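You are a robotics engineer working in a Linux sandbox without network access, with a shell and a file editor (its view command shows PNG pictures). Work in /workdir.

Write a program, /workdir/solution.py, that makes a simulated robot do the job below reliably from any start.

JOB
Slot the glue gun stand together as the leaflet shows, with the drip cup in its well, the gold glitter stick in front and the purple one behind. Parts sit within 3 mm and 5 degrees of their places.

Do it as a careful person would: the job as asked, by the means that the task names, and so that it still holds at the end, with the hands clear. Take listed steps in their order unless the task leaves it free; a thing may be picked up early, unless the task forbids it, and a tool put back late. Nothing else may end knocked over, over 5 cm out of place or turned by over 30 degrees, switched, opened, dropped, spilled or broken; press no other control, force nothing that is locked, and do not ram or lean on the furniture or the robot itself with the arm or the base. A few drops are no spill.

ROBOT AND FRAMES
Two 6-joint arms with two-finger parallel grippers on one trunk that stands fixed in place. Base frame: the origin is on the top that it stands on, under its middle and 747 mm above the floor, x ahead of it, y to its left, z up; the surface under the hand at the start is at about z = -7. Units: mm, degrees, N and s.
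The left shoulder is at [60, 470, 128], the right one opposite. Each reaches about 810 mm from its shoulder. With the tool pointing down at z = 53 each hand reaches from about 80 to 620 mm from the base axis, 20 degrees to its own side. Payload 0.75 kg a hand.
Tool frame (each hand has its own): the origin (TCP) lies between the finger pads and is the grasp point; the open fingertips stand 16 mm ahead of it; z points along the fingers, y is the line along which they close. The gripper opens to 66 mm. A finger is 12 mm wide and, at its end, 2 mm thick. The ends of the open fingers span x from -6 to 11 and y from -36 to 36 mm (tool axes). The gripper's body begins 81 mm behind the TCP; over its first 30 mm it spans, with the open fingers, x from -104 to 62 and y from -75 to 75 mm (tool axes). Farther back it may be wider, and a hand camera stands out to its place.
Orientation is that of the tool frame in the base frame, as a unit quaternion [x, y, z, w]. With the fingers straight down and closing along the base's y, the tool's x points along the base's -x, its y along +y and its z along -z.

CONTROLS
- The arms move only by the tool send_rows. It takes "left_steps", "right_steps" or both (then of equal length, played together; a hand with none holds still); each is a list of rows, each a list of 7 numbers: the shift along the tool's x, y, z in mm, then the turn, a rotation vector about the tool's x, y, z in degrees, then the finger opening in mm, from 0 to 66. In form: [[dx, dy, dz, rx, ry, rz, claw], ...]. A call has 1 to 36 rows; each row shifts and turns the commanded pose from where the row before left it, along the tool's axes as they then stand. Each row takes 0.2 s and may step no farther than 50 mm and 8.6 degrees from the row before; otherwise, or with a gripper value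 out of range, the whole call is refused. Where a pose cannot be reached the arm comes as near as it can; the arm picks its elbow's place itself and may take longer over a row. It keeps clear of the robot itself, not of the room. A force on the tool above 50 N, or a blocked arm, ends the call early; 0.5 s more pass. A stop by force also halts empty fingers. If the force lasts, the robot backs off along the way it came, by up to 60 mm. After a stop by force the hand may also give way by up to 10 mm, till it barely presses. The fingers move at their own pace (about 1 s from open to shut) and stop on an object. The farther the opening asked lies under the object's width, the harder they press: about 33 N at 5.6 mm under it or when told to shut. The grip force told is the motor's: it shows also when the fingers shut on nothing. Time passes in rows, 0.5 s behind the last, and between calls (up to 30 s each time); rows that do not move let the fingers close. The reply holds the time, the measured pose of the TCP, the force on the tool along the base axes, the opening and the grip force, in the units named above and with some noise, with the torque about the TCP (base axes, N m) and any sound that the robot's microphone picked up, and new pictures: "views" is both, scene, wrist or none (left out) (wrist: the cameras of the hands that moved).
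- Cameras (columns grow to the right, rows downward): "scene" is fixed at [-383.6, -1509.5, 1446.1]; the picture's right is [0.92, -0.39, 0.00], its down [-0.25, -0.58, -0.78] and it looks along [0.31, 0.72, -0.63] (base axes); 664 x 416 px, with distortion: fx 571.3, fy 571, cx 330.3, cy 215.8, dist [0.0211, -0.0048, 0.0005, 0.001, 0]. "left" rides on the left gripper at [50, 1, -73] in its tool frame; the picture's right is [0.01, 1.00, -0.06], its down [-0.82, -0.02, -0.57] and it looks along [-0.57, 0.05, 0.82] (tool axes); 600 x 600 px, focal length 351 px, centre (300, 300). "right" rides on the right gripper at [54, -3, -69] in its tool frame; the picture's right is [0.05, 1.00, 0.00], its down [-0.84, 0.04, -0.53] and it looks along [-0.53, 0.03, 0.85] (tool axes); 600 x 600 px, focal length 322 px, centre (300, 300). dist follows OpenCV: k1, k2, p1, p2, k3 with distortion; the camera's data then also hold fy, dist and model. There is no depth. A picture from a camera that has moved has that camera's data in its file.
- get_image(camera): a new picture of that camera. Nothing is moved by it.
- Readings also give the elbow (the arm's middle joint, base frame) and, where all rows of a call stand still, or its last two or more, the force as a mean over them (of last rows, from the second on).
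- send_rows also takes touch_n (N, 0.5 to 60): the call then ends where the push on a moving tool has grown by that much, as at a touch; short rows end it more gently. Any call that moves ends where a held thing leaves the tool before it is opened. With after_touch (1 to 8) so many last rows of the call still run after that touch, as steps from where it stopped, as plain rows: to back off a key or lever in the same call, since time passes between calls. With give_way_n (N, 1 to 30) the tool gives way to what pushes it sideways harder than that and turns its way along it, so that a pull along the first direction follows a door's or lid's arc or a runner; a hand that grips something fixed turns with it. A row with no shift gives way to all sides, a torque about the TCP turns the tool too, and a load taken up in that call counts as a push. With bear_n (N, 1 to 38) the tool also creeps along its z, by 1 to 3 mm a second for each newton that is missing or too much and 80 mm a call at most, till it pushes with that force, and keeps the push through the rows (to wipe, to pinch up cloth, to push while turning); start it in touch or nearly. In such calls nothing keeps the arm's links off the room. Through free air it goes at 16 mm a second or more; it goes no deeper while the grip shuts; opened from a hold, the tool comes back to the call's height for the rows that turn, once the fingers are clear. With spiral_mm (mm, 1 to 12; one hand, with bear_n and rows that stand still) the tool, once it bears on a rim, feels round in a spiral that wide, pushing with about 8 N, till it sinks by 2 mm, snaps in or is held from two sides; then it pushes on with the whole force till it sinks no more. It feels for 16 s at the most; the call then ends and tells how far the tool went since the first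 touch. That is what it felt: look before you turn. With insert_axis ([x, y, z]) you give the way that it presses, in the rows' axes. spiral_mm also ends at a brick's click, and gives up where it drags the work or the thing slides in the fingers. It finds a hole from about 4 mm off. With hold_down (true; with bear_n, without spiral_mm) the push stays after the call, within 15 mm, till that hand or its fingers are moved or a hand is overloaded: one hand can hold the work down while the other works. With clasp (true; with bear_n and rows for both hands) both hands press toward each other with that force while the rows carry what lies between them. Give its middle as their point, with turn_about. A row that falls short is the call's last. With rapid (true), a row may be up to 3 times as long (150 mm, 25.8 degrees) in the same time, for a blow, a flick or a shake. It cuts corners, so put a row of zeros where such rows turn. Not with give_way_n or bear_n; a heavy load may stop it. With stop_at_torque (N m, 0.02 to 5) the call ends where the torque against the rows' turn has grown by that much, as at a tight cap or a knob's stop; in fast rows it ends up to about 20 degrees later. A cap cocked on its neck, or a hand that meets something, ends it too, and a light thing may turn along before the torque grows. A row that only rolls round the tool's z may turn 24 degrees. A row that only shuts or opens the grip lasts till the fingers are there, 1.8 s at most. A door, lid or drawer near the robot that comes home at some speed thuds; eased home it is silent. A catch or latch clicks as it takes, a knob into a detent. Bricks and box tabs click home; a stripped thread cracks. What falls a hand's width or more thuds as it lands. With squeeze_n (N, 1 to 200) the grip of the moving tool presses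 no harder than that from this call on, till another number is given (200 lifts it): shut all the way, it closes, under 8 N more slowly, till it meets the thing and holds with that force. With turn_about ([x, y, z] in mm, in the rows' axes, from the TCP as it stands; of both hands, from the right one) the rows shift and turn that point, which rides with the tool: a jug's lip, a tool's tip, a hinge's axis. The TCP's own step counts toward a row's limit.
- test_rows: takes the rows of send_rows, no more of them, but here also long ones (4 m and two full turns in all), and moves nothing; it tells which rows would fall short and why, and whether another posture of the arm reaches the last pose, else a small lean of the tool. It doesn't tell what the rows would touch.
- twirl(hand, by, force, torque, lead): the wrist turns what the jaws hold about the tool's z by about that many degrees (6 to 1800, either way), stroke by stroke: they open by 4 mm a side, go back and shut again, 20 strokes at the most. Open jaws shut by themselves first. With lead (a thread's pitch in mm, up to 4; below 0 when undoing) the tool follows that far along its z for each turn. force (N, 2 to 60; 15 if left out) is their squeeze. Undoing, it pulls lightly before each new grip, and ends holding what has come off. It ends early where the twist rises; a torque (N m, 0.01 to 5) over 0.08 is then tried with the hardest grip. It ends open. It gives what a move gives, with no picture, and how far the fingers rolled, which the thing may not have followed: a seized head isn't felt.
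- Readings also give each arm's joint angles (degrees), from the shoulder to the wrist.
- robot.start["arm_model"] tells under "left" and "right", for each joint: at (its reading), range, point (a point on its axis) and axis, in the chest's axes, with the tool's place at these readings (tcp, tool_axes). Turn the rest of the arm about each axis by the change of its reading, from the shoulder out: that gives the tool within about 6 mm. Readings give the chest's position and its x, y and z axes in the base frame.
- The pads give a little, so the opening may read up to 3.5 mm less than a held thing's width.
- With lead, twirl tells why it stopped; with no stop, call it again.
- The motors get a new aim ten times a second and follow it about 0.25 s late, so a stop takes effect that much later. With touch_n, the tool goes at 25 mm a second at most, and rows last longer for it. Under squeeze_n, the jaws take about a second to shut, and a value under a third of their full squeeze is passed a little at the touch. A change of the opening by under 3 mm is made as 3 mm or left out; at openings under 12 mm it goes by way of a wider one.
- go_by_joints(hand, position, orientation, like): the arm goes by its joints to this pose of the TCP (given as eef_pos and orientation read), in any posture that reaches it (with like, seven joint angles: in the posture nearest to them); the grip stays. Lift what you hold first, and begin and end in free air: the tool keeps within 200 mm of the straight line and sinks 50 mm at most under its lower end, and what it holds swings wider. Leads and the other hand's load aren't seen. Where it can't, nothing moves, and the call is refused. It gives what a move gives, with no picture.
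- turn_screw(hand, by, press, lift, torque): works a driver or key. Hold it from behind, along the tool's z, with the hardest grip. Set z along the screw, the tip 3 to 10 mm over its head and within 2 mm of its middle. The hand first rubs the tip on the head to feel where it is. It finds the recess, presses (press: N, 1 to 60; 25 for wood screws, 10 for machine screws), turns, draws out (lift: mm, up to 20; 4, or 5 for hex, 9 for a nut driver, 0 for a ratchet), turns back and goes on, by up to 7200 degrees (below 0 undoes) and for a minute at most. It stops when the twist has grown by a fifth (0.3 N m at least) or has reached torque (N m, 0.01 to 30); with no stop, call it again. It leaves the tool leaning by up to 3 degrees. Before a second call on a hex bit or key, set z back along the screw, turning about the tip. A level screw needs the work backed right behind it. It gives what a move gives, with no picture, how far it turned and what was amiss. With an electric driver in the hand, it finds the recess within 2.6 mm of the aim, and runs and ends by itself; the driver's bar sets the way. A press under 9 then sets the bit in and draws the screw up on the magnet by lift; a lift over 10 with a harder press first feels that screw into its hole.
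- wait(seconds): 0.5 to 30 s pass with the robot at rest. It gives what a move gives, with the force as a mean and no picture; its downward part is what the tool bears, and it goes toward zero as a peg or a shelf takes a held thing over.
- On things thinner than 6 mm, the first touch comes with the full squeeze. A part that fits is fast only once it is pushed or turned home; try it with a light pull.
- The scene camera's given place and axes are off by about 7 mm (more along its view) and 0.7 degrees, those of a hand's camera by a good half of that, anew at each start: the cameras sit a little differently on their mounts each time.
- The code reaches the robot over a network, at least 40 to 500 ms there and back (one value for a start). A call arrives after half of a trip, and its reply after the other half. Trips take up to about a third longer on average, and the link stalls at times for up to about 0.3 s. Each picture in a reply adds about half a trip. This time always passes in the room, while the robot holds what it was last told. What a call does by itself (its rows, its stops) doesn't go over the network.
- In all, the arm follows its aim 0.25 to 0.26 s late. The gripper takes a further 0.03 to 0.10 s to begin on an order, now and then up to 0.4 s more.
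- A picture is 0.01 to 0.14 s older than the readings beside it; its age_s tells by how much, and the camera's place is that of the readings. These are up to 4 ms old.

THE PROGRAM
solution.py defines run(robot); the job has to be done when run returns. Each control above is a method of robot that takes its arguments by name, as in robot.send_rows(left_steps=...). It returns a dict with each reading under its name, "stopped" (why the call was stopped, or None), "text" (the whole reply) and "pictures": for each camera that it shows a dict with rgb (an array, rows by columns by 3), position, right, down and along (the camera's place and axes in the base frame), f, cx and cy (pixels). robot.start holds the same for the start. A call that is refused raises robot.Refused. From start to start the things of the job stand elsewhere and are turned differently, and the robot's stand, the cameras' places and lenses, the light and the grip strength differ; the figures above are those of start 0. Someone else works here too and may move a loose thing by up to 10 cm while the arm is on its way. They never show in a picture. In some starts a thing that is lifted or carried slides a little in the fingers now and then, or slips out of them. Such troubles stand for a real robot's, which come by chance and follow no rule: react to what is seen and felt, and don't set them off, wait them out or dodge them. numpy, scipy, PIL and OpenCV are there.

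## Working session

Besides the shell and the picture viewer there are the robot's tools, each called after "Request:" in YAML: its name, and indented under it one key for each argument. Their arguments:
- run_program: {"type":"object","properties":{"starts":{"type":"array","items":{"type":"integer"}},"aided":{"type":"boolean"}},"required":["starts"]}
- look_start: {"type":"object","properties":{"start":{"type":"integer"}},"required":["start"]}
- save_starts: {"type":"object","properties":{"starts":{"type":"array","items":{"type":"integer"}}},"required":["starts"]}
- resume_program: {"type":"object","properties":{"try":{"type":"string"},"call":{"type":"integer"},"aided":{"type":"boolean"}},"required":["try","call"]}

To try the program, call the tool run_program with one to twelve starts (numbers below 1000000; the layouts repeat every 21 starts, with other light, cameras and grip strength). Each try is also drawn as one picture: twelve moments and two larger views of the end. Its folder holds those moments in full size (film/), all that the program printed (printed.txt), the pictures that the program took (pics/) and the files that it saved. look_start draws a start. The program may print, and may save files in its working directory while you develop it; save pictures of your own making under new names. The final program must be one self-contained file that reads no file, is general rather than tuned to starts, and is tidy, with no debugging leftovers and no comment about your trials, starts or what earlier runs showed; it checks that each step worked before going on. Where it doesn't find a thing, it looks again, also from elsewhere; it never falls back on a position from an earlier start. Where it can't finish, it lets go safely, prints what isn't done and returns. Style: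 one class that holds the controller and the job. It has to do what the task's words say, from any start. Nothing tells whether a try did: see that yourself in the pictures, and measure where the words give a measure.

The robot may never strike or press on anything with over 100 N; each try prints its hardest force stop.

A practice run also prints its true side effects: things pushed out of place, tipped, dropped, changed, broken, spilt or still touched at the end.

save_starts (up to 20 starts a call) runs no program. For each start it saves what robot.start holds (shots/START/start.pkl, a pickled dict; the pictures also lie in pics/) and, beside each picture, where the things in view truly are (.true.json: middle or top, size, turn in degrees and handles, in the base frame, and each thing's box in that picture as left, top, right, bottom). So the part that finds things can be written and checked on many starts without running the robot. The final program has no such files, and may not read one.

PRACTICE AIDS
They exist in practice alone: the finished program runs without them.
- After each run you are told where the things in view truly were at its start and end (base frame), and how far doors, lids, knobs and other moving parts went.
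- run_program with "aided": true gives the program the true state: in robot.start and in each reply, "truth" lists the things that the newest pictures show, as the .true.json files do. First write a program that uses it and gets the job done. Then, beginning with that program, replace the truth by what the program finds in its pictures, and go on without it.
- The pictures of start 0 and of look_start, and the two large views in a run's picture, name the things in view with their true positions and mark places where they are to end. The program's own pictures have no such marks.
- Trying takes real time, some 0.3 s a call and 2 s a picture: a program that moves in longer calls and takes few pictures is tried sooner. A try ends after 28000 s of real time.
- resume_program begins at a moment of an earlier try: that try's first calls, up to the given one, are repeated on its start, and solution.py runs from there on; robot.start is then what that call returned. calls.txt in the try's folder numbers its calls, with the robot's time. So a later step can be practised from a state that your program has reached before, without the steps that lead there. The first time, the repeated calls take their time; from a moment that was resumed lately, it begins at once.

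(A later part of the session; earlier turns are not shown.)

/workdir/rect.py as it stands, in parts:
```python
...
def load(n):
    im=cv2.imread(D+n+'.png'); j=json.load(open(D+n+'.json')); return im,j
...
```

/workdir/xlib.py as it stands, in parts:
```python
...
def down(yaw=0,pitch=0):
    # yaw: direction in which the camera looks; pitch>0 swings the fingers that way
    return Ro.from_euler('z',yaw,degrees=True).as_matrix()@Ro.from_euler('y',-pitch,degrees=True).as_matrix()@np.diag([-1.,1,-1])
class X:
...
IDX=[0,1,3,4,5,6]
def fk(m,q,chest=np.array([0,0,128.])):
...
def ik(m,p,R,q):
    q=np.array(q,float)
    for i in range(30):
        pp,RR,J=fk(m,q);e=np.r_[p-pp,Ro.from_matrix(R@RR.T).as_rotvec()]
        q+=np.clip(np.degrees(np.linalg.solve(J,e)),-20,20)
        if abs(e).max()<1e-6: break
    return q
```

Request:
run_program:
  starts: [0,1]
  aided: true

```text
start 0: the program ran to its end; ended at 314 s after 268 calls; force stops 0; side effects: none; picture: runs/003_start0/film.png
truly, at the start (base frame, mm): stand side middle [261.0, 202.0, 48.0], turned -91.0 degrees; stand side middle [345.0, 201.0, 48.0], turned -91.0 degrees; nozzle rest middle [279.0, -291.0, 30.0], turned 179.0 degrees; barrel rest middle [280.0, -217.0, 33.0], turned 179.0 degrees; drip cup middle [422.0, 93.0, 15.0], turned 24.0 degrees; gold glitter stick middle [415.0, -214.0, 55.0], turned -83.0 degrees; purple glitter stick middle [414.0, -262.0, 55.0], turned -146.0 degrees; stand base middle [303.0, -28.0, 11.0], turned -91.0 degrees; glue gun stand project board middle [342.0, -28.0, 6.0], turned -91.0 degrees; glue gun stand leaflet middle [615.0, -32.0, 125.0], turned -91.0 degrees
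truly, at the end (base frame, mm): stand side middle [261.0, 202.0, 48.0], turned -91.0 degrees; stand side middle [345.0, 201.0, 48.0], turned -91.0 degrees; nozzle rest middle [279.0, -291.0, 30.0], turned 179.0 degrees; barrel rest middle [280.0, -217.0, 33.0], turned 179.0 degrees; drip cup middle [422.0, 93.0, 15.0], turned 24.0 degrees; gold glitter stick middle [415.0, -214.0, 55.0], turned -83.0 degrees; purple glitter stick middle [414.0, -262.0, 55.0], turned -146.0 degrees; cactus middle [558.0, 533.0, 73.0], turned 58.0 degrees; yellow t-shirt middle [274.0, 529.0, 28.0], its own corners (two of the hem, then the upper outer ends) [[213.0, 505.0, -6.0], [264.0, 552.0, -6.0], [379.0, 517.0, -6.0], [297.0, 489.0, -6.0]], the middle of its top edge [289.0, 507.0, 69.0], 17% lying open; brush pot middle [654.0, 320.0, 40.0], turned 122.0 degrees; stand base middle [303.0, -28.0, 11.0], turned -91.0 degrees; glue gun stand project board middle [342.0, -28.0, 6.0], turned -91.0 degrees; glue gun stand leaflet middle [615.0, -32.0, 125.0], turned -91.0 degrees
p_force: 0.1
right_joint angles: [60.2, 27.6, 0.0, 73.5, -0.2, 78.9, -29.4]
right_elbow: [155.1, -303.9, 366.0]
right joints allow a turn about the tool's z of: [200.0, -140.0]
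chest position: [0.0, 0.1, 128.0]
chest axes: [[1.0, 0.0, 0.0], [0.0, 1.0, 0.0], [0.0, 0.0, 1.0]]
t: 184.8
left_eef_pos: [443.1, 414.5, 199.6]
left_orientation: [0.182, 0.982, -0.031, 0.03]
left_ft_force: [-2.9, -0.2, -0.8]
left_mean force: [-2.48, 0.05, -1.66]
left_torque: [0.12, 0.26, -0.01]
left_grip_width: 65.5
left_grip_force: 0.0
left_joint angles: [6.3, 3.4, 0.0, 91.4, 3.8, 82.1, -15.1]
left_elbow: [136.9, 462.1, 424.0]
right_eef_pos: [276.2, -51.5, 93.6]
right_orientation: [-0.693, 0.719, 0.009, -0.053]
right_ft_force: [-2.2, -3.6, 1.1]
right_mean force: [-1.82, -3.94, 1.34]
right_torque: [0.18, -0.22, -0.04]
right_grip_width: 66.0
right_grip_force: 0.1
right_joint angles: [61.5, 29.1, 0.0, 74.2, 2.9, 82.2, -27.0]
right_elbow: [154.9, -296.0, 360.9]
right joints allow a turn about the tool's z of: [200.0, -140.0]
chest position: [0.0, 0.1, 128.0]
chest axes: [[1.0, 0.0, 0.0], [0.0, 1.0, 0.0], [0.0, 0.0, 1.0]]
t: 226.5
left_eef_pos: [443.2, 414.5, 199.7]
left_orientation: [0.182, 0.982, -0.031, 0.03]
left_ft_force: [-3.4, -0.4, -1.2]
left_mean force: [-2.39, 0.18, -1.64]
left_torque: [0.11, 0.19, -0.01]
left_grip_width: 65.5
left_grip_force: 0.0
left_joint angles: [6.3, 3.4, 0.0, 91.4, 3.8, 82.1, -15.1]
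left_elbow: [136.9, 462.1, 424.0]
right_eef_pos: [329.8, -45.0, 119.6]
right_orientation: [0.719, -0.694, 0.016, -0.043]
right_ft_force: [3.2, 5.5, -2.2]
right_mean force: [3.4, 6.08, -1.89]
right_torque: [-0.23, 0.14, -0.02]
right_grip_width: 66.0
right_grip_force: 0.1
right_joint angles: [58.7, 27.6, 0.0, 71.5, -2.9, 76.6, -32.7]
right_elbow: [160.1, -306.0, 365.8]
right joints allow a turn about the tool's z of: [200.0, -140.0]
chest position: [0.0, 0.1, 128.0]
chest axes: [[1.0, 0.0, 0.0], [0.0, 1.0, 0.0], [0.0, 0.0, 1.0]]
t305.0 right cmd [ 250. -200.  230.] err [ 2.   2.9 -2. ] [-0.43  0.28  0.19] F [7.4, 7.6, 1.9] g 66.0 0.0 None
t307.1 right cmd [ 250. -200.  230.] err [ 1.8  3.  -1.4] [-0.11  0.39  0.02] F [6.8, 7.1, 1.8] g 45.0 0.1 None
t309.1 right cmd [ 250. -200.  230.] err [ 1.4  2.5 -1.3] [-0.29  0.39 -0.3 ] F [6.1, 7.4, 2.1] g 25.1 0.1 None
t311.0 right cmd [ 250. -200.  230.] err [ 0.9  2.  -1.5] [-0.31  0.51 -0.41] F [7.4, 8.1, 2.8] g 10.0 0.1 None
t313.4 right cmd [ 250. -200.  230.] err [ 0.9  2.  -1.5] [-0.31  0.51 -0.41] F [4.5, 6.2, 2.9] g 65.5 0.1 None

start 1: the program ran to its end; ended at 223 s after 268 calls; force stops 0; side effects: none; picture: runs/003_start1/film.png
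truly, at the start (base frame, mm): stand side middle [295.0, 179.0, 47.0], turned -93.0 degrees; stand side middle [375.0, 175.0, 47.0], turned -93.0 degrees; nozzle rest middle [297.0, -219.0, 30.0], turned 177.0 degrees; barrel rest middle [293.0, -290.0, 33.0], turned 177.0 degrees; drip cup middle [421.0, 81.0, 15.0], turned 19.0 degrees; gold glitter stick middle [425.0, -222.0, 53.0], turned -97.0 degrees; purple glitter stick middle [422.0, -268.0, 53.0], turned 164.0 degrees; stand base middle [325.0, -41.0, 11.0], turned -93.0 degrees; glue gun stand project board middle [363.0, -43.0, 7.0], turned -93.0 degrees; brush pot middle [111.0, 279.0, 41.0], turned -34.0 degrees; glue gun stand leaflet middle [622.0, -99.0, 126.0], turned -93.0 degrees; grey-potted succulent middle [681.0, 249.0, 46.0], turned 44.0 degrees
truly, at the end (base frame, mm): stand side middle [295.0, 179.0, 47.0], turned -93.0 degrees; stand side middle [375.0, 175.0, 47.0], turned -93.0 degrees; nozzle rest middle [297.0, -219.0, 30.0], turned 177.0 degrees; barrel rest middle [293.0, -290.0, 33.0], turned 177.0 degrees; drip cup middle [421.0, 81.0, 15.0], turned 19.0 degrees; gold glitter stick middle [425.0, -222.0, 53.0], turned -97.0 degrees; purple glitter stick middle [422.0, -268.0, 53.0], turned 164.0 degrees; clear tub middle [644.0, 517.0, 59.0], turned 130.0 degrees; stand base middle [325.0, -41.0, 11.0], turned -93.0 degrees; yellow t-shirt middle [317.0, 517.0, 29.0], its own corners (two of the hem, then the upper outer ends) [[256.0, 495.0, -5.0], [309.0, 540.0, -5.0], [422.0, 500.0, -5.0], [339.0, 476.0, -5.0]], the middle of its top edge [332.0, 494.0, 70.0], 17% lying open; glue gun stand project board middle [363.0, -43.0, 7.0], turned -93.0 degrees; grey-potted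 succulent middle [681.0, 249.0, 46.0], turned 44.0 degrees; glue gun stand leaflet middle [622.0, -99.0, 126.0], turned -93.0 degrees
rce: 0.1
right_joint angles: [57.2, 28.0, 0.0, 72.3, -0.1, 80.0, -32.9]
right_elbow: [165.0, -307.0, 365.1]
right joints allow a turn about the tool's z of: [200.0, -140.0]
chest position: [-0.0, -0.1, 128.0]
chest axes: [[1.0, 0.0, 0.0], [0.0, 1.0, 0.0], [0.0, 0.0, 1.0]]
t: 131.3
left_eef_pos: [523.5, 424.4, 202.5]
left_orientation: [0.254, 0.964, -0.039, 0.063]
left_ft_force: [-8.1, 0.9, -2.3]
left_mean force: [-8.59, 0.66, -2.46]
left_torque: [0.14, 0.26, -0.01]
left_grip_width: 66.0
left_grip_force: 0.2
left_joint angles: [3.1, 16.9, 0.0, 72.7, 5.9, 84.4, -26.7]
left_elbow: [204.0, 462.1, 398.2]
right_eef_pos: [299.5, -64.9, 92.2]
right_orientation: [-0.694, 0.718, 0.008, -0.054]
right_ft_force: [-4.1, -6.7, 0.1]
right_mean force: [-3.68, -6.6, -0.56]
right_torque: [0.14, -0.2, 0.04]
right_grip_width: 66.0
right_grip_force: 0.2
right_joint angles: [58.4, 29.3, 0.0, 74.1, 2.5, 82.4, -30.1]
right_elbow: [163.9, -301.1, 359.8]
right joints allow a turn about the tool's z of: [200.0, -140.0]
chest position: [-0.0, -0.1, 128.0]
chest axes: [[1.0, 0.0, 0.0], [0.0, 1.0, 0.0], [0.0, 0.0, 1.0]]
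t: 159.1
left_eef_pos: [523.6, 424.3, 202.5]
left_orientation: [0.254, 0.964, -0.039, 0.063]
left_ft_force: [-8.6, 0.4, -3.1]
left_mean force: [-8.59, 0.46, -2.25]
left_torque: [0.14, 0.3, 0.06]
left_grip_width: 66.0
left_grip_force: 0.1
left_joint angles: [3.1, 16.9, 0.0, 72.6, 5.9, 84.4, -26.7]
left_elbow: [204.0, 462.1, 398.2]
right_eef_pos: [352.6, -59.9, 119.1]
right_orientation: [0.718, -0.694, 0.019, -0.041]
right_ft_force: [3.7, 6.9, -2.4]
right_mean force: [3.95, 5.94, -1.92]
right_torque: [-0.16, 0.13, -0.01]
right_grip_width: 66.0
right_grip_force: 0.0
right_joint angles: [55.7, 27.9, 0.0, 71.2, -3.1, 76.8, -35.6]
right_elbow: [169.0, -310.9, 364.9]
right joints allow a turn about the tool's z of: [210.0, -140.0]
chest position: [-0.0, -0.1, 128.0]
chest axes: [[1.0, 0.0, 0.0], [0.0, 1.0, 0.0], [0.0, 0.0, 1.0]]
t217.4 right cmd [ 250. -200.  230.] err [ 3.7  1.6 -4.1] [-0.43  0.51  0.19] F [7.8, 8.3, 3.0] g 66.0 0.0 None
t218.7 right cmd [ 250. -200.  230.] err [ 3.6  1.2 -4.1] [-0.6   0.51 -0.13] F [6.1, 8.3, 3.8] g 45.1 0.1 None
t219.9 right cmd [ 250. -200.  230.] err [ 3.6  1.2 -4.2] [-0.6   0.51 -0.13] F [5.8, 5.9, 1.7] g 25.1 0.1 None
t221.3 right cmd [ 250. -200.  230.] err [ 3.6  1.2 -4.2] [-0.6   0.51 -0.13] F [6.1, 7.2, 3.0] g 9.9 0.0 None
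t222.9 right cmd [ 250. -200.  230.] err [ 3.6  1.2 -4.2] [-0.6   0.51 -0.13] F [6.3, 6.6, 2.6] g 66.0 0.1 None
```

```bash
cd /workdir; cat > an1.py <<'E'
from xlib import *
import matplotlib; 
E
python an1.py 2>&1 | tail -1; cat > an1.py <<'E'
from xlib import *
import sys
for s in (0,1):
  M,L,T=pickle.load(open(f'runs/003_start{s}/moves.pkl','rb'))
  for hh in ('left','right'):
    E=[];Tq=[];Q=[];fe=[]
    for n,(h,(p,R),r) in enumerate(L):
        if h!=hh: continue
        qr=np.array(r[h+'_joint angles'])[IDX]
        pm,Rm=np.array(r[h+'_eef_pos']),Ro.from_quat(r[h+'_orientation']).as_matrix()
        fe.append(fk(M[h],qr)[0]-pm)
        q=ik(M[h],pm,Rm,qr);qc=ik(M[h],p,R,qr);J=fk(M[h],q)[2]
        tau=J.T@np.r_[np.array(r[h+'_ft_force'])/1000,r[h+'_torque']]
        E.append(q-qc);Tq.append(tau);Q.append(qc)
        i=len(E)-1
        if s==0 and hh=='left' and (i%3==0 or i>62): print(i,qc-Q[0],'|',q-qc,'|',tau)
    E=np.array(E);Tq=np.array(Tq)
    print(s,hh,'fk err',np.mean(fe,0),np.std(fe,0))
    for j in range(6):
        c=np.polyfit(E[:63,j],Tq[:63,j],1); print(j,'K Nm/deg, off',c,'res',np.std(np.polyval(c,E[:63,j])-Tq[:63,j]).round(3),'range',E[:63,j].min().round(2),E[:63,j].max().round(2))
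E
python an1.py
```

```text
ModuleNotFoundError: No module named 'matplotlib'
0 [0. 0. 0. 0. 0. 0.] | [-0.2  -0.4  -0.47  0.    0.51  0.12] | [-0.16 -1.49 -0.56 -0.14  0.42  0.01]
3 [0.2 0.2 0.2 0.4 0.4 0.4] | [-0.21 -0.52  0.12  0.03 -0.18 -0.26] | [-0.33 -0.23  0.61 -0.23  0.66 -0.01]
6 [0.5 0.5 0.5 1.  1.  1. ] | [-0.18 -0.57  0.29 -0.16 -0.31 -0.23] | [ 0.12  1.09  2.54 -0.03  1.75 -0.03]
9 [0.8 0.8 0.8 1.6 1.6 1.6] | [-0.23 -0.55  0.21 -0.45 -0.23 -0.35] | [ 0.49 -0.01  1.14  0.1   1.03 -0.03]
12 [1.1 1.1 1.1 2.2 2.2 2.2] | [-0.29 -0.69  0.34 -0.18 -0.38 -0.25] | [-0.04 -1.82 -1.7  -0.09 -0.51 -0.02]
15 [1.4 1.4 1.4 2.8 2.8 2.8] | [-0.19 -0.77  0.42 -0.27 -0.68 -0.08] | [ 0.11 -0.51  0.3  -0.04  0.43 -0.02]
18 [1.4 1.4 1.4 2.8 2.8 2.8] | [-0.13 -0.32  0.5  -0.12  0.21 -0.01] | [-0.2   1.07  3.31 -0.17  2.65 -0.  ]
21 [1.1 1.1 1.1 2.2 2.2 2.2] | [0.1  0.03 0.47 0.24 0.2  0.03] | [ 0.02  1.27  2.35  0.02  1.63 -0.01]
24 [0.8 0.8 0.8 1.6 1.6 1.6] | [ 0.2   0.26  0.65  0.29 -0.15  0.35] | [0.48 2.48 2.88 0.21 1.27 0.01]
27 [0.5 0.5 0.5 1.  1.  1. ] | [ 0.27  0.4   0.98 -0.13 -0.16  0.05] | [0.16 2.06 1.45 0.14 0.44 0.01]
30 [0.2 0.2 0.2 0.4 0.4 0.4] | [ 0.17  0.94 -0.01  0.01  0.19  0.44] | [ 0.03  0.27 -1.81  0.09 -1.8  -0.  ]
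33 [-0.1 -0.1 -0.1 -0.2 -0.2 -0.2] | [0.15 1.25 0.24 0.16 0.25 0.25] | [ 0.19  0.68 -1.72  0.15 -1.93  0.01]
36 [-0.4 -0.4 -0.4 -0.8 -0.8 -0.8] | [ 0.16  1.38  0.04 -0.11  0.35  0.12] | [-0.18  1.05 -1.26  0.   -1.68 -0.  ]
39 [-0.7 -0.7 -0.7 -1.4 -1.4 -1.4] | [0.28 1.4  0.07 0.04 0.43 0.16] | [ 0.32  2.35  0.71  0.21 -0.54 -0.01]
42 [-1. -1. -1. -2. -2. -2.] | [ 0.17  1.2   0.15  0.12 -0.01  0.3 ] | [ 0.48 -0.21 -2.8   0.22 -2.53 -0.02]
45 [-1.3 -1.3 -1.3 -2.6 -2.6 -2.6] | [ 0.15  0.87  0.64  0.29 -0.53  0.21] | [-0.1  -0.95 -4.39 -0.01 -3.72  0.01]
48 [-1.5 -1.5 -1.5 -3.  -3.  -3. ] | [ 0.14  1.13  0.58  0.18 -0.16  0.02] | [-0.14  1.72 -0.65  0.04 -1.56  0.04]
51 [-1.2 -1.2 -1.2 -2.4 -2.4 -2.4] | [-0.05  0.81  0.27 -0.34 -0.39 -0.25] | [ 0.01  1.04 -0.46 -0.07 -1.13 -0.01]
54 [-0.9 -0.9 -0.9 -1.8 -1.8 -1.8] | [-0.15  0.52 -0.07 -0.06  0.11 -0.14] | [-0.29  1.71  2.12 -0.15  1.04 -0.03]
57 [-0.6 -0.6 -0.6 -1.2 -1.2 -1.2] | [-0.1   0.25 -0.15 -0.31  0.12 -0.25] | [-0.19 -1.57 -3.07 -0.24 -2.07 -0.01]
60 [-0.3 -0.3 -0.3 -0.6 -0.6 -0.6] | [-0.1  -0.06  0.42 -0.17 -0.48 -0.41] | [ 0.25 -0.15 -0.64 -0.03 -0.61 -0.03]
63 [ 0.  0. -0.  0.  0.  0.] | [ 0.02 -0.33  0.06 -0.18  0.09 -0.06] | [-0.35  0.85  2.26 -0.13  1.62 -0.05]
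64 [ 0.65 -4.47  0.2  -8.24 -0.16 89.03] | [-0.2   0.8   0.64  0.3  -0.29 -0.5 ] | [-0.5   2.9   1.74  0.09 -0.03  0.02]
65 [ -8.14 -17.99  13.73  -0.11  -8.78  27.51] | [ 0.01  0.89 -0.02 -0.09 -0.04  0.17] | [-0.04  0.02 -2.43 -0.1  -2.16 -0.02]
66 [ -0.41  10.77 -39.59  -3.13  22.19  87.12] | [ -1.29  -0.45   1.05  -2.46  -0.53 -17.59] | [-0.22 -0.09  0.29 -0.02  0.6  -0.03]
67 [ -2.89 -23.13  23.05   1.21   2.08  57.12] | [ -5.63  -2.28   5.09  -1.48  -3.39 -18.53] | [-0.03  0.   -3.11 -0.09 -2.19  0.03]
68 [ 5.19 -4.49 -8.68 -0.19  9.73 30.43] | [ -2.94 -12.25  21.13   0.16 -10.39 -15.82] | [0.14 1.67 3.94 0.07 2.39 0.02]
69 [ -6.77 -28.87  25.45   0.97  -0.98  14.65] | [ -6.97  -0.64   2.98   0.98  -2.74 -20.16] | [-0.35 -0.28 -3.11 -0.15 -2.08  0.04]
70 [-3.98 -4.1  -2.21  0.18  5.58 13.88] | [ -3.15  -5.63  10.14  -0.06  -6.27 -16.56] | [ 0.08  1.06  3.35  0.14  2.35 -0.01]
71 [ 0.25 -7.3  -6.76 -2.22 17.74 -3.68] | [ -3.54  -6.88  14.33  -1.13  -8.92 -16.02] | [-0.02  0.54 -1.86  0.05 -2.16  0.03]
72 [ -2.71   3.7  -22.44   1.58  21.64  53.98] | [ -2.35  -9.55  17.42  -1.57  -9.37 -16.33] | [ 0.06  0.92  3.49 -0.08  3.01 -0.05]
73 [ -1.76   2.72 -20.48  -7.99  11.61  78.11] | [ -2.68  -8.54  16.8    1.77 -11.07 -14.39] | [ 0.44 -1.1  -2.81  0.11 -2.16 -0.06]
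74 [ -5.05   9.97 -37.99   2.92  28.89  79.46] | [ -1.56  -0.44   0.92  -1.12  -0.52 -14.89] | [-0.07  0.23  0.87 -0.11  1.32  0.02]
75 [ -1.87  -1.13 -15.36   9.13  26.86  68.1 ] | [ -2.57  -8.3   17.2   -5.64  -8.7  -17.94] | [-0.05 -0.9  -3.87  0.05 -2.94  0.02]
76 [  0.32   8.92 -25.15   0.62  22.24  32.46] | [ -1.76 -13.01  24.52  -3.31 -13.64 -14.89] | [-0.38  1.33  3.66 -0.01  3.03 -0.02]
77 [ -4.25  12.77 -39.79  12.69  33.79  53.47] | [  1.08  -0.65   1.34 -13.97  -0.63 -25.1 ] | [ 0.34 -0.91 -0.08  0.01  0.67  0.03]
78 [  0.94   7.76 -21.92   0.    14.16   0.93] | [ -0.94 -14.83  34.    -2.26 -22.69 -21.44] | [ 0.5  -0.55 -4.19  0.03 -3.26 -0.01]
79 [ 0.94  5.73 -4.69  0.   -1.04  0.94] | [ -0.96 -10.2   22.88  -2.24 -17.96 -21.45] | [ 0.42 -1.77 -1.24  0.09 -0.1  -0.01]
80 [-0.49 -2.48 -3.24  0.    5.72 -0.49] | [ -1.99  -8.97  22.79  -1.96 -18.14 -22.58] | [ 0.74  0.24 -3.16  0.15 -2.83 -0.  ]
81 [-0.49 -1.52  8.47 -0.   -6.95 -0.49] | [ -2.02  -6.54  15.98  -2.03 -14.8  -22.56] | [-0.09 -1.61 -1.23 -0.14 -0.12 -0.03]
82 [-2.07 -9.55  8.89 -0.    0.66 -2.07] | [ -3.35  -5.64  16.81  -1.62 -15.47 -24.04] | [-0.69  1.   -2.11 -0.37 -2.26  0.  ]
83 [ -2.07  -7.42  18.8   -0.   -11.38  -2.07] | [ -3.4   -4.18  12.06  -1.64 -13.46 -24.09] | [ 0.38 -1.91 -1.38  0.07 -0.11 -0.04]
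84 [  0.94   6.89 -33.69   0.    23.25   0.93] | [ -0.84 -17.27  39.92  -1.94 -24.05 -22.19] | [-0.39  1.93  3.85 -0.02  2.44 -0.02]
85 [-16.8  -36.67  35.71  14.71  14.68  74.63] | [ -9.48   6.38  -0.67  -8.81  -4.89 -32.76] | [-0.03 -0.1  -2.97  0.07 -2.17 -0.  ]
0 left fk err [ 0.08  0.05 -0.1 ] [0.28 0.21 0.28]
0 K Nm/deg, off [0.52 0.08] res 0.23 range -0.29 0.29
1 K Nm/deg, off [0.81 0.19] res 1.086 range -0.77 1.54
2 K Nm/deg, off [ 0.68 -0.13] res 1.974 range -0.62 0.98
3 K Nm/deg, off [0.39 0.03] res 0.127 range -0.5 0.31
4 K Nm/deg, off [ 1.1  -0.19] res 1.502 range -0.68 0.63
5 K Nm/deg, off [ 0.04 -0.  ] res 0.019 range -0.48 0.53
0 right fk err [-0.11 -0.03 -0.05] [0.24 0.21 0.33]
0 K Nm/deg, off [0.26 0.04] res 0.222 range -0.21 0.3
1 K Nm/deg, off [ 1.1  -0.26] res 0.719 range -0.34 1.56
2 K Nm/deg, off [2.74 0.24] res 1.544 range -0.55 0.63
3 K Nm/deg, off [0.37 0.07] res 0.112 range -0.54 0.31
4 K Nm/deg, off [-0.11 -0.28] res 1.18 range -0.46 0.55
5 K Nm/deg, off [ 0.07 -0.01] res 0.025 range -0.35 0.58
1 left fk err [0.03 0.05 0.  ] [0.25 0.19 0.32]
0 K Nm/deg, off [0.51 0.  ] res 0.275 range -0.2 0.38
1 K Nm/deg, off [ 0.47 -0.04] res 1.473 range -0.68 1.75
2 K Nm/deg, off [-1.52 -0.5 ] res 2.454 range -1.14 0.82
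3 K Nm/deg, off [0.34 0.04] res 0.124 range -0.54 0.11
4 K Nm/deg, off [ 1.04 -0.5 ] res 2.101 range -0.71 0.92
5 K Nm/deg, off [0.03 0.  ] res 0.022 range -0.46 0.57
1 right fk err [0.01 0.01 0.03] [0.24 0.22 0.3 ]
0 K Nm/deg, off [0.32 0.06] res 0.222 range -0.42 0.32
1 K Nm/deg, off [ 1.35 -0.48] res 0.728 range -0.26 1.77
2 K Nm/deg, off [0.7  0.25] res 1.583 range -0.94 0.32
3 K Nm/deg, off [0.48 0.1 ] res 0.099 range -0.56 0.18
4 K Nm/deg, off [ 1.03 -0.38] res 1.048 range -0.4 0.7
5 K Nm/deg, off [ 0.12 -0.01] res 0.022 range -0.51 0.56
```

```bash
cd /workdir; cat > an2.py <<'E'
from xlib import *
for s in (0,1):
  L=pickle.load(open(f'runs/003_start{s}/log.pkl','rb'))
  keys=set()
  for l in L:
    for ln in l['prev']['text'].split('\n'): keys.add(ln.split(':')[0])
  print(keys)
M,L,T=pickle.load(open(f'runs/003_start0/moves.pkl','rb'))
t=0
for n,(h,(p,R),r) in enumerate(L):
    pm,Rm=np.array(r[h+'_eef_pos']),Ro.from_quat(r[h+'_orientation']).as_matrix()
    if 63<n<69 or n<24: 
        qr=np.array(r[h+'_joint angles'])[IDX]
        print(n,'%.1f'%(r['t']-t),ik(M[h],p,R,qr),qr,pm-p,r[h+'_ft_force'],r[h+'_torque'],r['stopped'])
    t=r['t']
E
python an2.py
```

```text
{'right_grip_width', 'right_torque', 'left hand out of reach, approached as far as the arm can', 'left_torque', 'right_elbow', 'right_grip_force', 'chest position', "left joints allow a turn about the tool's z of", 'left_joint angles', 'left_grip_force', 'chest axes', 'right_joint angles', 'right_eef_pos', 't', 'left_mean force', 'left_grip_width', 'left_eef_pos', 'left_ft_force', 'left_elbow', 'left_orientation', 'right_ft_force', "right joints allow a turn about the tool's z of", 'right_orientation', 'right_mean force'}
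{'right_grip_width', 'right_torque', 'left hand out of reach, approached as far as the arm can', 'left_torque', 'right_elbow', 'right_grip_force', 'chest position', "left joints allow a turn about the tool's z of", 'left_joint angles', 'left_grip_force', 'chest axes', 'right_joint angles', 'right_eef_pos', 't', 'left_mean force', 'left_grip_width', 'left_eef_pos', 'left_ft_force', 'left_elbow', 'left_orientation', 'right_ft_force', "right joints allow a turn about the tool's z of", 'right_orientation', 'right_mean force'}
0 5.9 [ 63.07  39.43  52.89  -0.02  87.71 -26.98] [ 62.9  39.1  52.3   0.   88.3 -26.9] [1.7 0.8 6.2] [-0.1, 0.8, 3.3] [0.28, 0.05, 0.01] None
1 1.1 [ 63.07  39.43  52.89  -0.02  87.71 -26.98] [ 62.9  39.1  52.3   0.   88.1 -26.9] [ 1.5 -0.1  6.1] [0.0, 0.2, 3.6] [0.23, 0.09, 0.01] None
2 1.7 [ 63.17  39.53  52.99   0.18  87.91 -26.78] [ 62.9  39.1  52.8   0.2  87.8 -26.9] [2.35 0.06 5.35] [0.1, 0.4, 2.8] [-0.07, -0.16, -0.04] None
3 1.1 [ 63.27  39.63  53.09   0.38  88.11 -26.58] [ 63.1  39.1  53.3   0.4  87.8 -26.8] [1.81 0.5  4.19] [-1.2, 3.8, 0.3] [-0.07, -0.15, -0.01] None
4 1.1 [ 63.37  39.73  53.19   0.58  88.31 -26.38] [ 63.1  39.2  53.3   0.6  88.1 -26.8] [2.26 0.74 3.82] [-3.2, 8.4, -0.9] [-0.21, -0.16, -0.04] None
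5 1.7 [ 63.47  39.83  53.29   0.78  88.51 -26.18] [ 63.2  39.4  53.3   0.8  88.5 -26.6] [1.91 0.87 4.24] [-3.9, 9.8, -1.2] [-0.22, -0.22, -0.02] None
6 1.4 [ 63.57  39.93  53.39   0.98  88.71 -25.98] [ 63.4  39.4  53.7   0.8  88.4 -26.2] [2.07 0.79 3.75] [-4.6, 8.9, -2.1] [-0.19, -0.15, -0.03] None
7 1.1 [ 63.67  40.03  53.49   1.18  88.91 -25.78] [ 63.4  39.7  53.6   1.   89.  -26. ] [2.32 1.7  2.74] [-5.9, 11.8, -2.3] [-0.14, -0.17, -0.01] None
8 1.7 [ 63.77  40.13  53.59   1.38  89.11 -25.58] [ 63.6  39.7  53.7   1.   88.9 -25.9] [3.18 0.8  3.82] [2.0, -3.4, 3.4] [0.25, 0.02, -0.03] None
9 1.2 [ 63.87  40.23  53.69   1.58  89.31 -25.38] [ 63.6  39.7  53.9   1.1  89.1 -25.8] [3.43 1.4  3.89] [-3.4, 5.0, 0.0] [-0.12, -0.13, -0.03] None
10 1.1 [ 63.97  40.33  53.79   1.78  89.51 -25.18] [ 63.8  39.7  53.9   1.3  89.3 -25.6] [3.38 0.78 5.15] [0.7, -1.6, 2.8] [0.0, -0.09, -0.01] None
11 1.8 [ 64.07  40.43  53.89   1.98  89.71 -24.98] [ 63.9  39.7  54.    1.8  89.5 -25.1] [2.44 0.26 5.8 ] [-1.6, 3.4, 0.8] [-0.17, -0.16, 0.03] None
12 1.1 [ 64.17  40.53  53.99   2.18  89.91 -24.78] [ 63.9  39.9  54.3   2.   89.6 -25.1] [3.09 1.03 4.54] [1.8, -3.5, 3.7] [0.25, 0.01, -0.03] None
13 1.1 [ 64.27  40.63  54.09   2.38  90.11 -24.58] [ 64.   39.9  54.3   2.2  89.7 -24.9] [2.94 0.09 5.16] [0.5, 1.0, 2.4] [-0.03, -0.11, -0.04] None
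14 1.8 [ 64.37  40.73  54.19   2.58  90.31 -24.38] [ 64.2  40.1  54.4   2.3  89.8 -24.8] [ 2.39 -0.56  5.17] [1.6, -1.5, 2.7] [-0.07, -0.16, -0.02] None
15 1.2 [ 64.47  40.83  54.29   2.78  90.51 -24.18] [ 64.3  40.1  54.6   2.5  89.9 -24.2] [2.94 0.08 4.67] [-1.6, 3.0, 0.7] [-0.2, -0.18, -0.01] None
16 1.1 [ 64.57  40.93  54.39   2.98  90.71 -23.98] [ 64.3  40.5  54.8   2.7  90.7 -24.2] [2.59 2.32 2.36] [-6.1, 11.7, -2.1] [-0.18, -0.21, -0.03] None
17 1.9 [ 64.57  40.93  54.39   2.98  90.71 -23.98] [ 64.3  40.5  54.8   2.7  90.7 -24.2] [2.29 2.52 1.86] [-7.0, 13.7, -2.4] [-0.22, -0.21, 0.0] None
18 1.1 [ 64.47  40.83  54.29   2.78  90.51 -24.18] [ 64.3  40.5  54.8   2.7  90.7 -24.2] [0.34 2.88 0.57] [-5.1, 12.1, -1.0] [0.07, 0.01, -0.01] None
19 1.1 [ 64.37  40.73  54.19   2.58  90.31 -24.38] [ 64.3  40.5  54.8   2.6  90.6 -24.2] [-1.01  2.94 -0.73] [-3.9, 8.9, -0.7] [0.2, 0.19, -0.04] None
20 1.7 [ 64.27  40.63  54.09   2.38  90.11 -24.58] [ 64.3  40.5  54.8   2.5  90.3 -24.7] [-2.36  2.39 -2.04] [-3.8, 7.0, -1.1] [0.1, 0.16, 0.01] None
21 1.1 [ 64.17  40.53  53.99   2.18  89.91 -24.78] [ 64.3  40.5  54.6   2.4  90.  -24.8] [-2.71  1.53 -2.46] [-3.3, 7.1, -1.7] [0.07, 0.1, -0.01] None
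22 1.1 [ 64.07  40.43  53.89   1.98  89.71 -24.98] [ 64.3  40.5  54.3   2.1  90.  -24.8] [-3.26  1.06 -2.6 ] [-5.1, 10.2, -2.3] [-0.16, 0.04, 0.01] None
23 1.7 [ 63.97  40.33  53.79   1.78  89.51 -25.18] [ 64.2  40.5  54.4   1.9  89.  -24.8] [-3.12 -0.42 -4.85] [4.9, -11.6, 1.5] [0.14, 0.18, -0.01] None
64 3.5 [63.71 34.95 53.09 -8.26 87.56 62.05] [63.5 35.7 53.8 -7.9 87.2 61.5] [  0.33   1.23 -11.07] [0.5, 1.1, -5.9] [-0.27, -0.01, -0.02] None
65 3.1 [54.93 21.43 66.62 -0.13 78.94  0.53] [54.9 22.3 66.6 -0.1 79.   0.7] [ 0.9  -0.9  -7.76] [6.0, -8.4, 1.1] [-0.03, -0.12, 0.0] None
66 3.0 [ 62.65  50.2   13.3   -3.15 109.9   60.14] [ 61.3  50.2  13.3  -5.5 109.9  42.4] [ 1.76 25.29 -0.22] [-1.6, 3.7, -0.8] [-0.21, -0.06, -0.06] None
67 2.8 [60.18 16.3  75.94  1.19 89.8  30.13] [54.5 14.  81.1 -0.3 86.3 11.6] [34.58 33.62 -9.4 ] [7.1, -9.9, 2.0] [0.24, 0.07, 0.03] None
68 2.7 [68.25 34.93 44.21 -0.21 97.44  3.45] [ 65.3  22.7  65.4  -0.1  87.  -12.4] [ 7.78 46.36 -3.74] [-5.6, 11.4, -5.6] [-0.21, -0.09, 0.02] None
```

```bash
cd /workdir; cat xlib.py > solution.py; cat >> solution.py <<'E'
def run(robot):
    x=X(robot); M=robot.start['arm_model']; L=[]; rng=np.random.default_rng(0)
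    def rec(h,tag): L.append((h,x.cmd[h],{k:v for k,v in x.last.items() if k not in('pictures','truth')},tag))
    def go(h,p,R,tag,**k): x.go(h,p,R,quiet=True,**k); rec(h,tag)
    h='left'
    x.go('right',[300,-400,250],down(0),quiet=True)
    p0=np.array([300,-30,130.]);R0=down(-90,20)
    go(h,p0+[0,0,50],R0,'a');go(h,p0,R0,'a')
    for i in range(4): go(h,p0,R0,'zero')
    for i in range(3): x.last=robot.wait(seconds=2); rec(h,'wait')
    q0=ik(M[h],*x.cmd[h],np.array(x.last[h+'_joint angles'])[IDX])
    for j in range(6):
        for a in list(np.arange(0,1.6,.15))+list(np.arange(1.5,-1.6,-.15))+list(np.arange(-1.5,0.1,.15)):
            p,R,_=fk(M[h],q0+a*np.eye(6)[j]); go(h,p,R,'j%d'%j)
    for ax in range(3):
        for a in list(np.arange(0,10,1.))+list(np.arange(10,-10,-1.))+list(np.arange(-10,0.1,1.)):
            go(h,p0+a*np.eye(3)[ax],R0,'c%d'%ax)
    for v in (30,10,3,1):
      for i in range(4):
        go(h,p0+[0,0,30],R0,'up'); go(h,p0,R0,'down%d'%v,v=v)
    pickle.dump((M,L),open('moves.pkl','wb'))
E
```

```text
(no output)
```

Request:
run_program:
  starts: [0]
  aided: true

```text
start 0: the program ran to its end; ended at 519 s after 423 calls; force stops 0; side effects: none; picture: runs/004_start0/film.png
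truly, at the start (base frame, mm): stand side middle [261.0, 202.0, 48.0], turned -91.0 degrees; stand side middle [345.0, 201.0, 48.0], turned -91.0 degrees; nozzle rest middle [279.0, -291.0, 30.0], turned 179.0 degrees; barrel rest middle [280.0, -217.0, 33.0], turned 179.0 degrees; drip cup middle [422.0, 93.0, 15.0], turned 24.0 degrees; gold glitter stick middle [415.0, -214.0, 55.0], turned -83.0 degrees; purple glitter stick middle [414.0, -262.0, 55.0], turned -146.0 degrees; stand base middle [303.0, -28.0, 11.0], turned -91.0 degrees; glue gun stand project board middle [342.0, -28.0, 6.0], turned -91.0 degrees; glue gun stand leaflet middle [615.0, -32.0, 125.0], turned -91.0 degrees
truly, at the end (base frame, mm): stand side middle [261.0, 202.0, 48.0], turned -91.0 degrees; stand side middle [345.0, 201.0, 48.0], turned -91.0 degrees; nozzle rest middle [279.0, -291.0, 30.0], turned 179.0 degrees; barrel rest middle [280.0, -217.0, 33.0], turned 179.0 degrees; drip cup middle [422.0, 93.0, 15.0], turned 24.0 degrees; gold glitter stick middle [415.0, -214.0, 55.0], turned -83.0 degrees; stand base middle [303.0, -28.0, 11.0], turned -91.0 degrees; glue gun stand project board middle [342.0, -28.0, 6.0], turned -91.0 degrees; glue gun stand leaflet middle [615.0, -32.0, 125.0], turned -91.0 degrees; grey-potted succulent middle [614.0, -491.0, 45.0], turned -154.0 degrees; lighthouse project board middle [240.0, -27.0, -281.0], turned -91.0 degrees
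```

```bash
cd /workdir; cat > an2.py <<'E'
from xlib import *
import sys
M,L=pickle.load(open(sys.argv[1]+'/moves.pkl','rb'))
q0=None
for n,(h,(p,R),r,tag) in enumerate(L):
    pm,Rm=np.array(r[h+'_eef_pos']),Ro.from_quat(r[h+'_orientation']).as_matrix()
    qr=np.array(r[h+'_joint angles'])[IDX]; qc=ik(M[h],p,R,qr)
    if n==1:q0=qc
    if tag in sys.argv[2:] and n:
        J=fk(M[h],qr)[2];F=np.array(r[h+'_ft_force'])
        f=lambda a,d=1:' '.join('%*.*f'%(d+3,d,v) for v in a)
        print(tag,f((qc-q0)[[1,2,4]],2),'|',f((qr-q0)[[1,2,4]]),'|',f(pm-p),'|',f((J[:3].T@F/1000)[:3]),f((J[3:].T@r[h+'_torque'])[3:],2))
E
python an2.py runs/004_start0 a zero wait j1 j2
```

```text
a  0.00  0.00  0.00 | -0.4 -0.7  0.6 |  0.8 -0.8  7.9 |  0.3 -2.4 -1.9 -0.06  0.22 -0.01
zero  0.00 -0.00 -0.00 | -0.4 -0.5  0.4 |  0.6 -0.5  6.5 | -0.5 -1.4 -1.2 -0.08  0.23  0.00
zero  0.00 -0.00 -0.00 | -0.4 -0.5  0.4 |  0.6 -0.5  6.5 | -0.7 -2.0 -1.7 -0.11  0.25 -0.04
zero  0.00 -0.00 -0.00 | -0.4 -0.5  0.4 |  0.6 -0.5  6.5 |  0.2 -2.0 -1.8 -0.09  0.26 -0.01
zero  0.00 -0.00 -0.00 | -0.4 -0.5  0.4 |  0.6 -0.5  6.5 |  0.1 -2.4 -2.0 -0.10  0.28  0.02
wait  0.00 -0.00 -0.00 | -0.4 -0.5  0.4 |  0.6 -0.5  6.5 | -0.4 -2.6 -2.2 -0.13  0.24 -0.05
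wait  0.00 -0.00 -0.00 | -0.4 -0.5  0.4 |  0.6 -0.5  6.5 | -0.0 -1.9 -1.8 -0.11  0.28 -0.04
wait  0.00 -0.00 -0.00 | -0.4 -0.5  0.4 |  0.6 -0.5  6.4 | -0.3 -2.1 -1.8 -0.10  0.29 -0.05
j1  0.00 -0.00 -0.00 | -0.3  0.2 -0.1 |  1.4  1.4  2.0 | -0.7 -1.6 -2.1  0.09  0.24  0.04
j1  0.15 -0.00 -0.00 | -0.3  0.2 -0.2 |  0.9  0.5  3.6 |  0.7 -0.2  1.1  0.08 -0.19  0.04
j1  0.30 -0.00 -0.00 | -0.3  0.2 -0.1 |  0.6  0.8  4.6 | -0.6 -0.8 -0.1  0.02  0.16  0.02
j1  0.45 -0.00 -0.00 | -0.3  0.2 -0.3 |  1.0  0.3  6.2 |  0.3 -2.0 -1.8  0.05  0.28  0.03
j1  0.60 -0.00 -0.00 |  0.2  0.2 -0.0 |  0.0  0.9  2.7 |  0.6  0.6  2.6 -0.07 -0.18 -0.03
j1  0.75 -0.00 -0.00 |  0.2  0.2 -0.0 | -0.1  0.8  4.0 |  0.3 -0.7  0.6 -0.12  0.21 -0.07
j1  0.90  0.00 -0.00 |  0.5  0.2 -0.0 | -0.1  0.7  2.7 |  0.5  0.4  2.5 -0.00 -0.19 -0.01
j1  1.05 -0.00 -0.00 |  0.5  0.2 -0.0 | -0.1  0.7  4.0 | -0.3 -0.7  1.1  0.02 -0.01  0.00
j1  1.20 -0.00 -0.00 |  0.6  0.2 -0.0 | -0.1  0.6  5.1 |  0.1 -0.9  0.1  0.01  0.25 -0.01
j1  1.35 -0.00 -0.00 |  0.9  0.2 -0.0 |  0.1  0.8  3.5 |  0.3 -0.1  1.7 -0.00 -0.05  0.01
j1  1.50 -0.00 -0.00 |  0.9  0.2 -0.2 |  0.3  0.5  4.5 | -0.2 -1.8 -0.7 -0.01  0.25 -0.02
j1  1.50 -0.00 -0.00 |  0.9  0.2 -0.2 |  0.4  0.5  4.5 | -0.6 -1.7 -0.8 -0.04  0.27  0.02
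j1  1.35 -0.00 -0.00 |  0.9  0.2 -0.2 |  0.4  0.5  3.0 |  0.1 -0.6  0.5  0.04  0.01  0.01
j1  1.20  0.00 -0.00 |  0.9  0.2 -0.0 |  0.0  0.6  1.6 | -0.1  0.4  2.0  0.02 -0.23 -0.01
j1  1.05  0.00 -0.00 |  0.9  0.1  0.2 |  0.0  1.2  0.9 |  0.4  0.7  2.2 -0.01 -0.00 -0.01
j1  0.90  0.00 -0.00 |  0.9  0.1  0.2 | -0.1  1.2 -0.5 |  0.1 -0.3  0.0 -0.05  0.11  0.00
j1  0.75 -0.00 -0.00 |  0.9  0.1  0.2 | -0.1  1.3 -2.1 |  0.4  0.8  1.6 -0.07 -0.22 -0.03
j1  0.60 -0.00 -0.00 |  0.9  0.1  0.3 |  0.1  1.6 -3.6 | -0.0  0.4 -0.0  0.11  0.08  0.06
j1  0.45 -0.00 -0.00 |  0.9  0.1  0.2 |  0.3  1.3 -5.0 | -0.6  0.5  0.7 -0.12  0.05 -0.03
j1  0.30  0.00 -0.00 |  0.9  0.1  0.2 |  0.3  1.3 -6.4 |  0.1  1.5  1.1 -0.06 -0.10 -0.01
j1  0.15 -0.00 -0.00 |  0.9  0.1  0.3 | -0.0  1.6 -8.0 | -0.2  1.9  1.5 -0.08 -0.24 -0.03
j1  0.00 -0.00 -0.00 |  0.9  0.1  0.4 | -0.2  1.8 -9.5 | -0.4  0.7 -0.5  0.09  0.19  0.02
j1 -0.15 -0.00 -0.00 |  0.9  0.1  0.3 | -0.5  1.0 -10.7 |  0.1  0.5 -1.4 -0.09  0.28  0.00
j1 -0.30 -0.00 -0.00 |  0.9  0.1  0.3 | -0.6  0.9 -12.2 |  0.3  2.1  0.0 -0.07  0.01 -0.04
j1 -0.45 -0.00 -0.00 |  0.9  0.1  0.4 | -0.7  1.1 -13.5 |  0.6  2.9  1.5 -0.10 -0.26 -0.06
j1 -0.60  0.00 -0.00 |  0.6  0.1  0.2 | -0.2  0.5 -12.0 | -0.3  0.7 -2.4  0.00  0.23  0.02
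j1 -0.75 -0.00  0.00 |  0.5  0.1  0.2 | -0.2  0.4 -12.0 | -0.5  1.6 -1.5 -0.02 -0.04  0.02
j1 -0.90 -0.00 -0.00 |  0.5  0.1  0.2 | -0.4  0.6 -13.5 | -0.0  2.6  1.0  0.04 -0.25  0.02
j1 -1.05 -0.00 -0.00 | -0.0  0.1 -0.0 | -0.0  0.3 -10.5 | -0.7  0.5 -3.2 -0.01  0.24  0.02
j1 -1.20 -0.00 -0.00 | -0.1  0.1 -0.0 |  0.2  0.1 -10.6 | -0.7  0.9 -2.4  0.01 -0.05 -0.01
j1 -1.35 -0.00 -0.00 | -0.1  0.1 -0.0 |  0.2  0.0 -11.9 | -0.3  1.6 -1.0  0.01 -0.25 -0.01
j1 -1.50  0.00 -0.00 | -0.1 -0.0  0.4 | -0.6  1.2 -13.6 | -0.0  2.8  1.4  0.01 -0.25 -0.00
j1 -1.50  0.00 -0.00 | -0.1 -0.0  0.5 | -0.6  1.2 -13.6 |  0.4  2.8  1.6  0.04 -0.24  0.04
j1 -1.35 -0.00  0.00 | -0.1 -0.0  0.5 | -0.6  1.2 -12.1 | -0.4  1.2 -0.6  0.02  0.21 -0.02
j1 -1.20 -0.00  0.00 | -0.1 -0.0  0.3 | -0.4  1.0 -10.6 | -0.2  0.6 -1.4  0.03  0.25 -0.02
j1 -1.05 -0.00 -0.00 | -0.1 -0.0  0.3 | -0.2  0.8 -9.0 | -0.3  1.1 -0.7 -0.01  0.25  0.00
j1 -0.90 -0.00 -0.00 | -0.1 -0.0 -0.1 |  0.2 -0.3 -7.2 |  0.2  1.5 -0.5 -0.09 -0.22 -0.04
j1 -0.75 -0.00 -0.00 | -0.1 -0.0 -0.0 |  0.0 -0.3 -5.7 | -0.2  0.1 -1.5 -0.09  0.04 -0.01
j1 -0.60  0.00 -0.00 | -0.1 -0.0 -0.0 |  0.3 -0.0 -4.4 | -0.2 -0.5 -2.6  0.10  0.18  0.04
j1 -0.45 -0.00 -0.00 | -0.1 -0.0 -0.1 |  0.4 -0.0 -2.8 |  0.1  0.2 -0.1 -0.02 -0.11 -0.01
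j1 -0.30 -0.00 -0.00 | -0.1 -0.0  0.1 | -0.1  0.3 -1.8 |  0.9 -0.2 -0.9 -0.04  0.07 -0.04
j1 -0.15 -0.00 -0.00 | -0.1 -0.0 -0.0 |  0.2 -0.1 -0.2 | -0.8 -1.3 -2.3 -0.10  0.24 -0.01
j1  0.00 -0.00 -0.00 | -0.1  0.2 -0.2 |  0.1  0.2  0.4 | -0.3 -1.8 -3.0 -0.12  0.27 -0.04
j2  0.00 -0.00 -0.00 | -0.1  0.2 -0.2 |  0.1  0.2  0.4 |  0.2 -1.1 -2.4 -0.08  0.26 -0.02
j2  0.00  0.15 -0.00 | -0.1  0.3  0.3 | -0.6  1.2  0.6 |  0.1  0.0  1.5  0.03 -0.07 -0.03
j2  0.00  0.30 -0.00 | -0.1  0.3  0.2 | -0.1  0.2  1.7 |  0.2 -0.6 -0.4 -0.07  0.24 -0.04
j2  0.00  0.45 -0.00 | -0.1  0.7 -0.3 |  0.3 -0.3  0.7 | -0.0 -1.7 -2.6 -0.14  0.26 -0.02
j2 -0.00  0.60 -0.00 | -0.1  0.7  0.2 | -0.3  1.0  0.9 | -0.0  1.2  2.7  0.05 -0.15  0.02
j2  0.00  0.75 -0.00 | -0.1  0.7  0.2 | -0.0  0.4  1.8 |  0.5 -0.4  0.3  0.02  0.16 -0.00
j2  0.00  0.90 -0.00 | -0.1  0.7  0.2 |  0.3 -0.2  2.9 |  0.2 -1.2 -1.4  0.03  0.25  0.02
j2 -0.00  1.05 -0.00 | -0.1  0.8  0.2 |  0.1 -0.2  2.5 |  0.3  0.9  2.1  0.03 -0.24 -0.00
j2  0.00  1.20 -0.00 | -0.1  0.8  0.3 |  0.3 -0.6  3.3 | -0.0 -2.2 -2.4  0.00  0.19 -0.01
j2  0.00  1.35 -0.00 | -0.1  1.2  0.1 |  0.2 -0.7  2.5 | -0.1 -1.9 -2.3  0.01  0.25  0.02
j2 -0.00  1.50 -0.00 | -0.1  1.4 -0.1 |  0.7 -0.6  2.1 | -0.4 -1.7 -2.3 -0.05  0.25 -0.02
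j2 -0.00  1.50 -0.00 | -0.1  1.4 -0.2 |  0.7 -0.6  2.1 |  0.1 -1.9 -2.5 -0.05  0.24 -0.02
j2  0.00  1.35 -0.00 | -0.1  1.4 -0.2 |  0.4 -0.1  1.2 | -0.0 -1.6 -2.5 -0.03  0.14  0.02
j2 -0.00  1.20 -0.00 | -0.1  1.4 -0.1 |  0.1  0.6  0.2 | -0.1  0.9  2.2 -0.02 -0.28 -0.01
j2 -0.00  1.05 -0.00 | -0.1  1.3  0.1 | -0.5  1.1  0.2 |  0.8  1.4  3.6  0.05 -0.27  0.04
j2  0.00  0.90  0.00 | -0.1  1.0  0.3 | -0.6  0.9  1.1 |  0.1  1.8  3.5 -0.04 -0.18 -0.04
j2  0.00  0.75 -0.00 | -0.1  1.0  0.3 | -0.9  1.4  0.1 |  0.3  1.5  3.1 -0.03 -0.20 -0.01
j2 -0.00  0.60 -0.00 | -0.1  1.0  0.3 | -1.0  2.2 -0.8 |  0.8  0.9  2.7  0.07  0.22  0.04
j2 -0.00  0.45 -0.00 | -0.1  0.9  0.3 | -0.9  2.4 -1.3 |  0.1  1.3  2.9  0.10  0.03  0.01
j2  0.00  0.30 -0.00 | -0.1  0.7 -0.0 | -0.7  1.6 -1.0 |  0.0 -0.5 -0.1 -0.10  0.26 -0.01
j2  0.00  0.15 -0.00 | -0.1  0.7 -0.0 | -1.1  2.1 -1.9 |  0.0  1.0  1.8 -0.08 -0.10 -0.04
j2  0.00 -0.00 -0.00 | -0.1  0.5  0.1 | -1.0  2.0 -1.5 |  0.5  2.0  3.3 -0.03 -0.26 -0.04
j2  0.00 -0.15 -0.00 | -0.1 -0.0  0.3 | -0.9  1.2  0.5 |  0.8  1.5  3.7 -0.06 -0.30 -0.02
j2  0.00 -0.30 -0.00 | -0.1 -0.2  0.5 | -0.9  1.8  0.2 |  0.5  0.1  1.8  0.00  0.11 -0.01
j2  0.00 -0.45 -0.00 | -0.1 -0.2  0.2 | -0.4  1.6 -0.3 | -0.2 -0.3  0.0  0.09  0.15  0.06
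j2 -0.00 -0.60 -0.00 | -0.1 -0.4  0.2 | -0.2  1.5 -0.0 |  0.1  1.1  2.9  0.08 -0.24  0.02
j2  0.00 -0.75 -0.00 | -0.1 -0.5  0.3 | -0.5  2.0 -0.7 |  0.6  1.6  3.4 -0.04 -0.23 -0.01
j2 -0.00 -0.90 -0.00 | -0.1 -0.9  0.5 | -0.1  1.8  1.0 |  0.2  0.6  1.6  0.05  0.24  0.03
j2  0.00 -1.05 -0.00 | -0.1 -1.1  0.4 |  0.4  1.2  1.3 |  0.5  0.7  3.2 -0.04 -0.19 -0.03
j2  0.00 -1.20 -0.00 | -0.1 -1.1  0.4 |  0.1  1.7  0.4 |  0.9  1.6  3.5 -0.03 -0.16 -0.02
j2 -0.00 -1.35 -0.00 | -0.1 -1.4  0.4 |  0.2  1.6  1.1 |  0.6  1.0  2.7 -0.08 -0.05 -0.05
j2  0.00 -1.50 -0.00 | -0.1 -1.6  0.5 |  0.1  1.2  1.6 |  0.4  0.6  2.2 -0.04 -0.09 -0.01
j2 -0.00 -1.50 -0.00 | -0.1 -1.6  0.4 |  0.1  1.2  1.6 |  0.6 -0.2  0.2 -0.08  0.29 -0.01
j2 -0.00 -1.35 -0.00 | -0.1 -1.6  0.2 |  0.8  0.2  2.7 |  0.0 -1.6 -2.3 -0.06  0.29 -0.02
j2  0.00 -1.20 -0.00 | -0.1 -1.1 -0.1 |  1.0  0.2  1.0 | -0.1 -1.5 -2.4 -0.08  0.27 -0.04
j2 -0.00 -1.05 -0.00 | -0.1 -1.1 -0.1 |  0.4 -0.9  2.0 | -0.3 -1.3 -2.1 -0.08 -0.05 -0.01
j2 -0.00 -0.90 -0.00 | -0.1 -1.1 -0.1 |  0.5 -1.3  2.9 |  0.2 -1.3 -1.4 -0.04 -0.26 -0.02
j2 -0.00 -0.75 -0.00 | -0.1 -1.0 -0.1 |  0.4 -1.0  2.9 | -0.1 -1.2 -2.0 -0.03 -0.01 -0.00
j2 -0.00 -0.60 -0.00 | -0.1 -0.7 -0.1 |  0.4 -0.6  2.5 | -0.1 -0.8 -1.0 -0.01 -0.16 -0.01
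j2  0.00 -0.45 -0.00 | -0.1 -0.7 -0.1 |  0.7 -1.1  3.4 | -0.3 -1.1 -1.8 -0.02 -0.00  0.04
j2  0.00 -0.30 -0.00 | -0.1 -0.6 -0.1 |  0.7 -1.2  3.3 | -0.1 -1.7 -2.2  0.00 -0.10  0.03
j2 -0.00 -0.15 -0.00 | -0.1 -0.1 -0.1 |  0.2 -0.2  1.4 | -0.3 -1.2 -2.3 -0.02  0.27  0.00
j2  0.00 -0.00 -0.00 | -0.1 -0.0  0.2 | -0.1  0.4  1.1 |  0.6  0.5  1.9  0.03 -0.25  0.01
```

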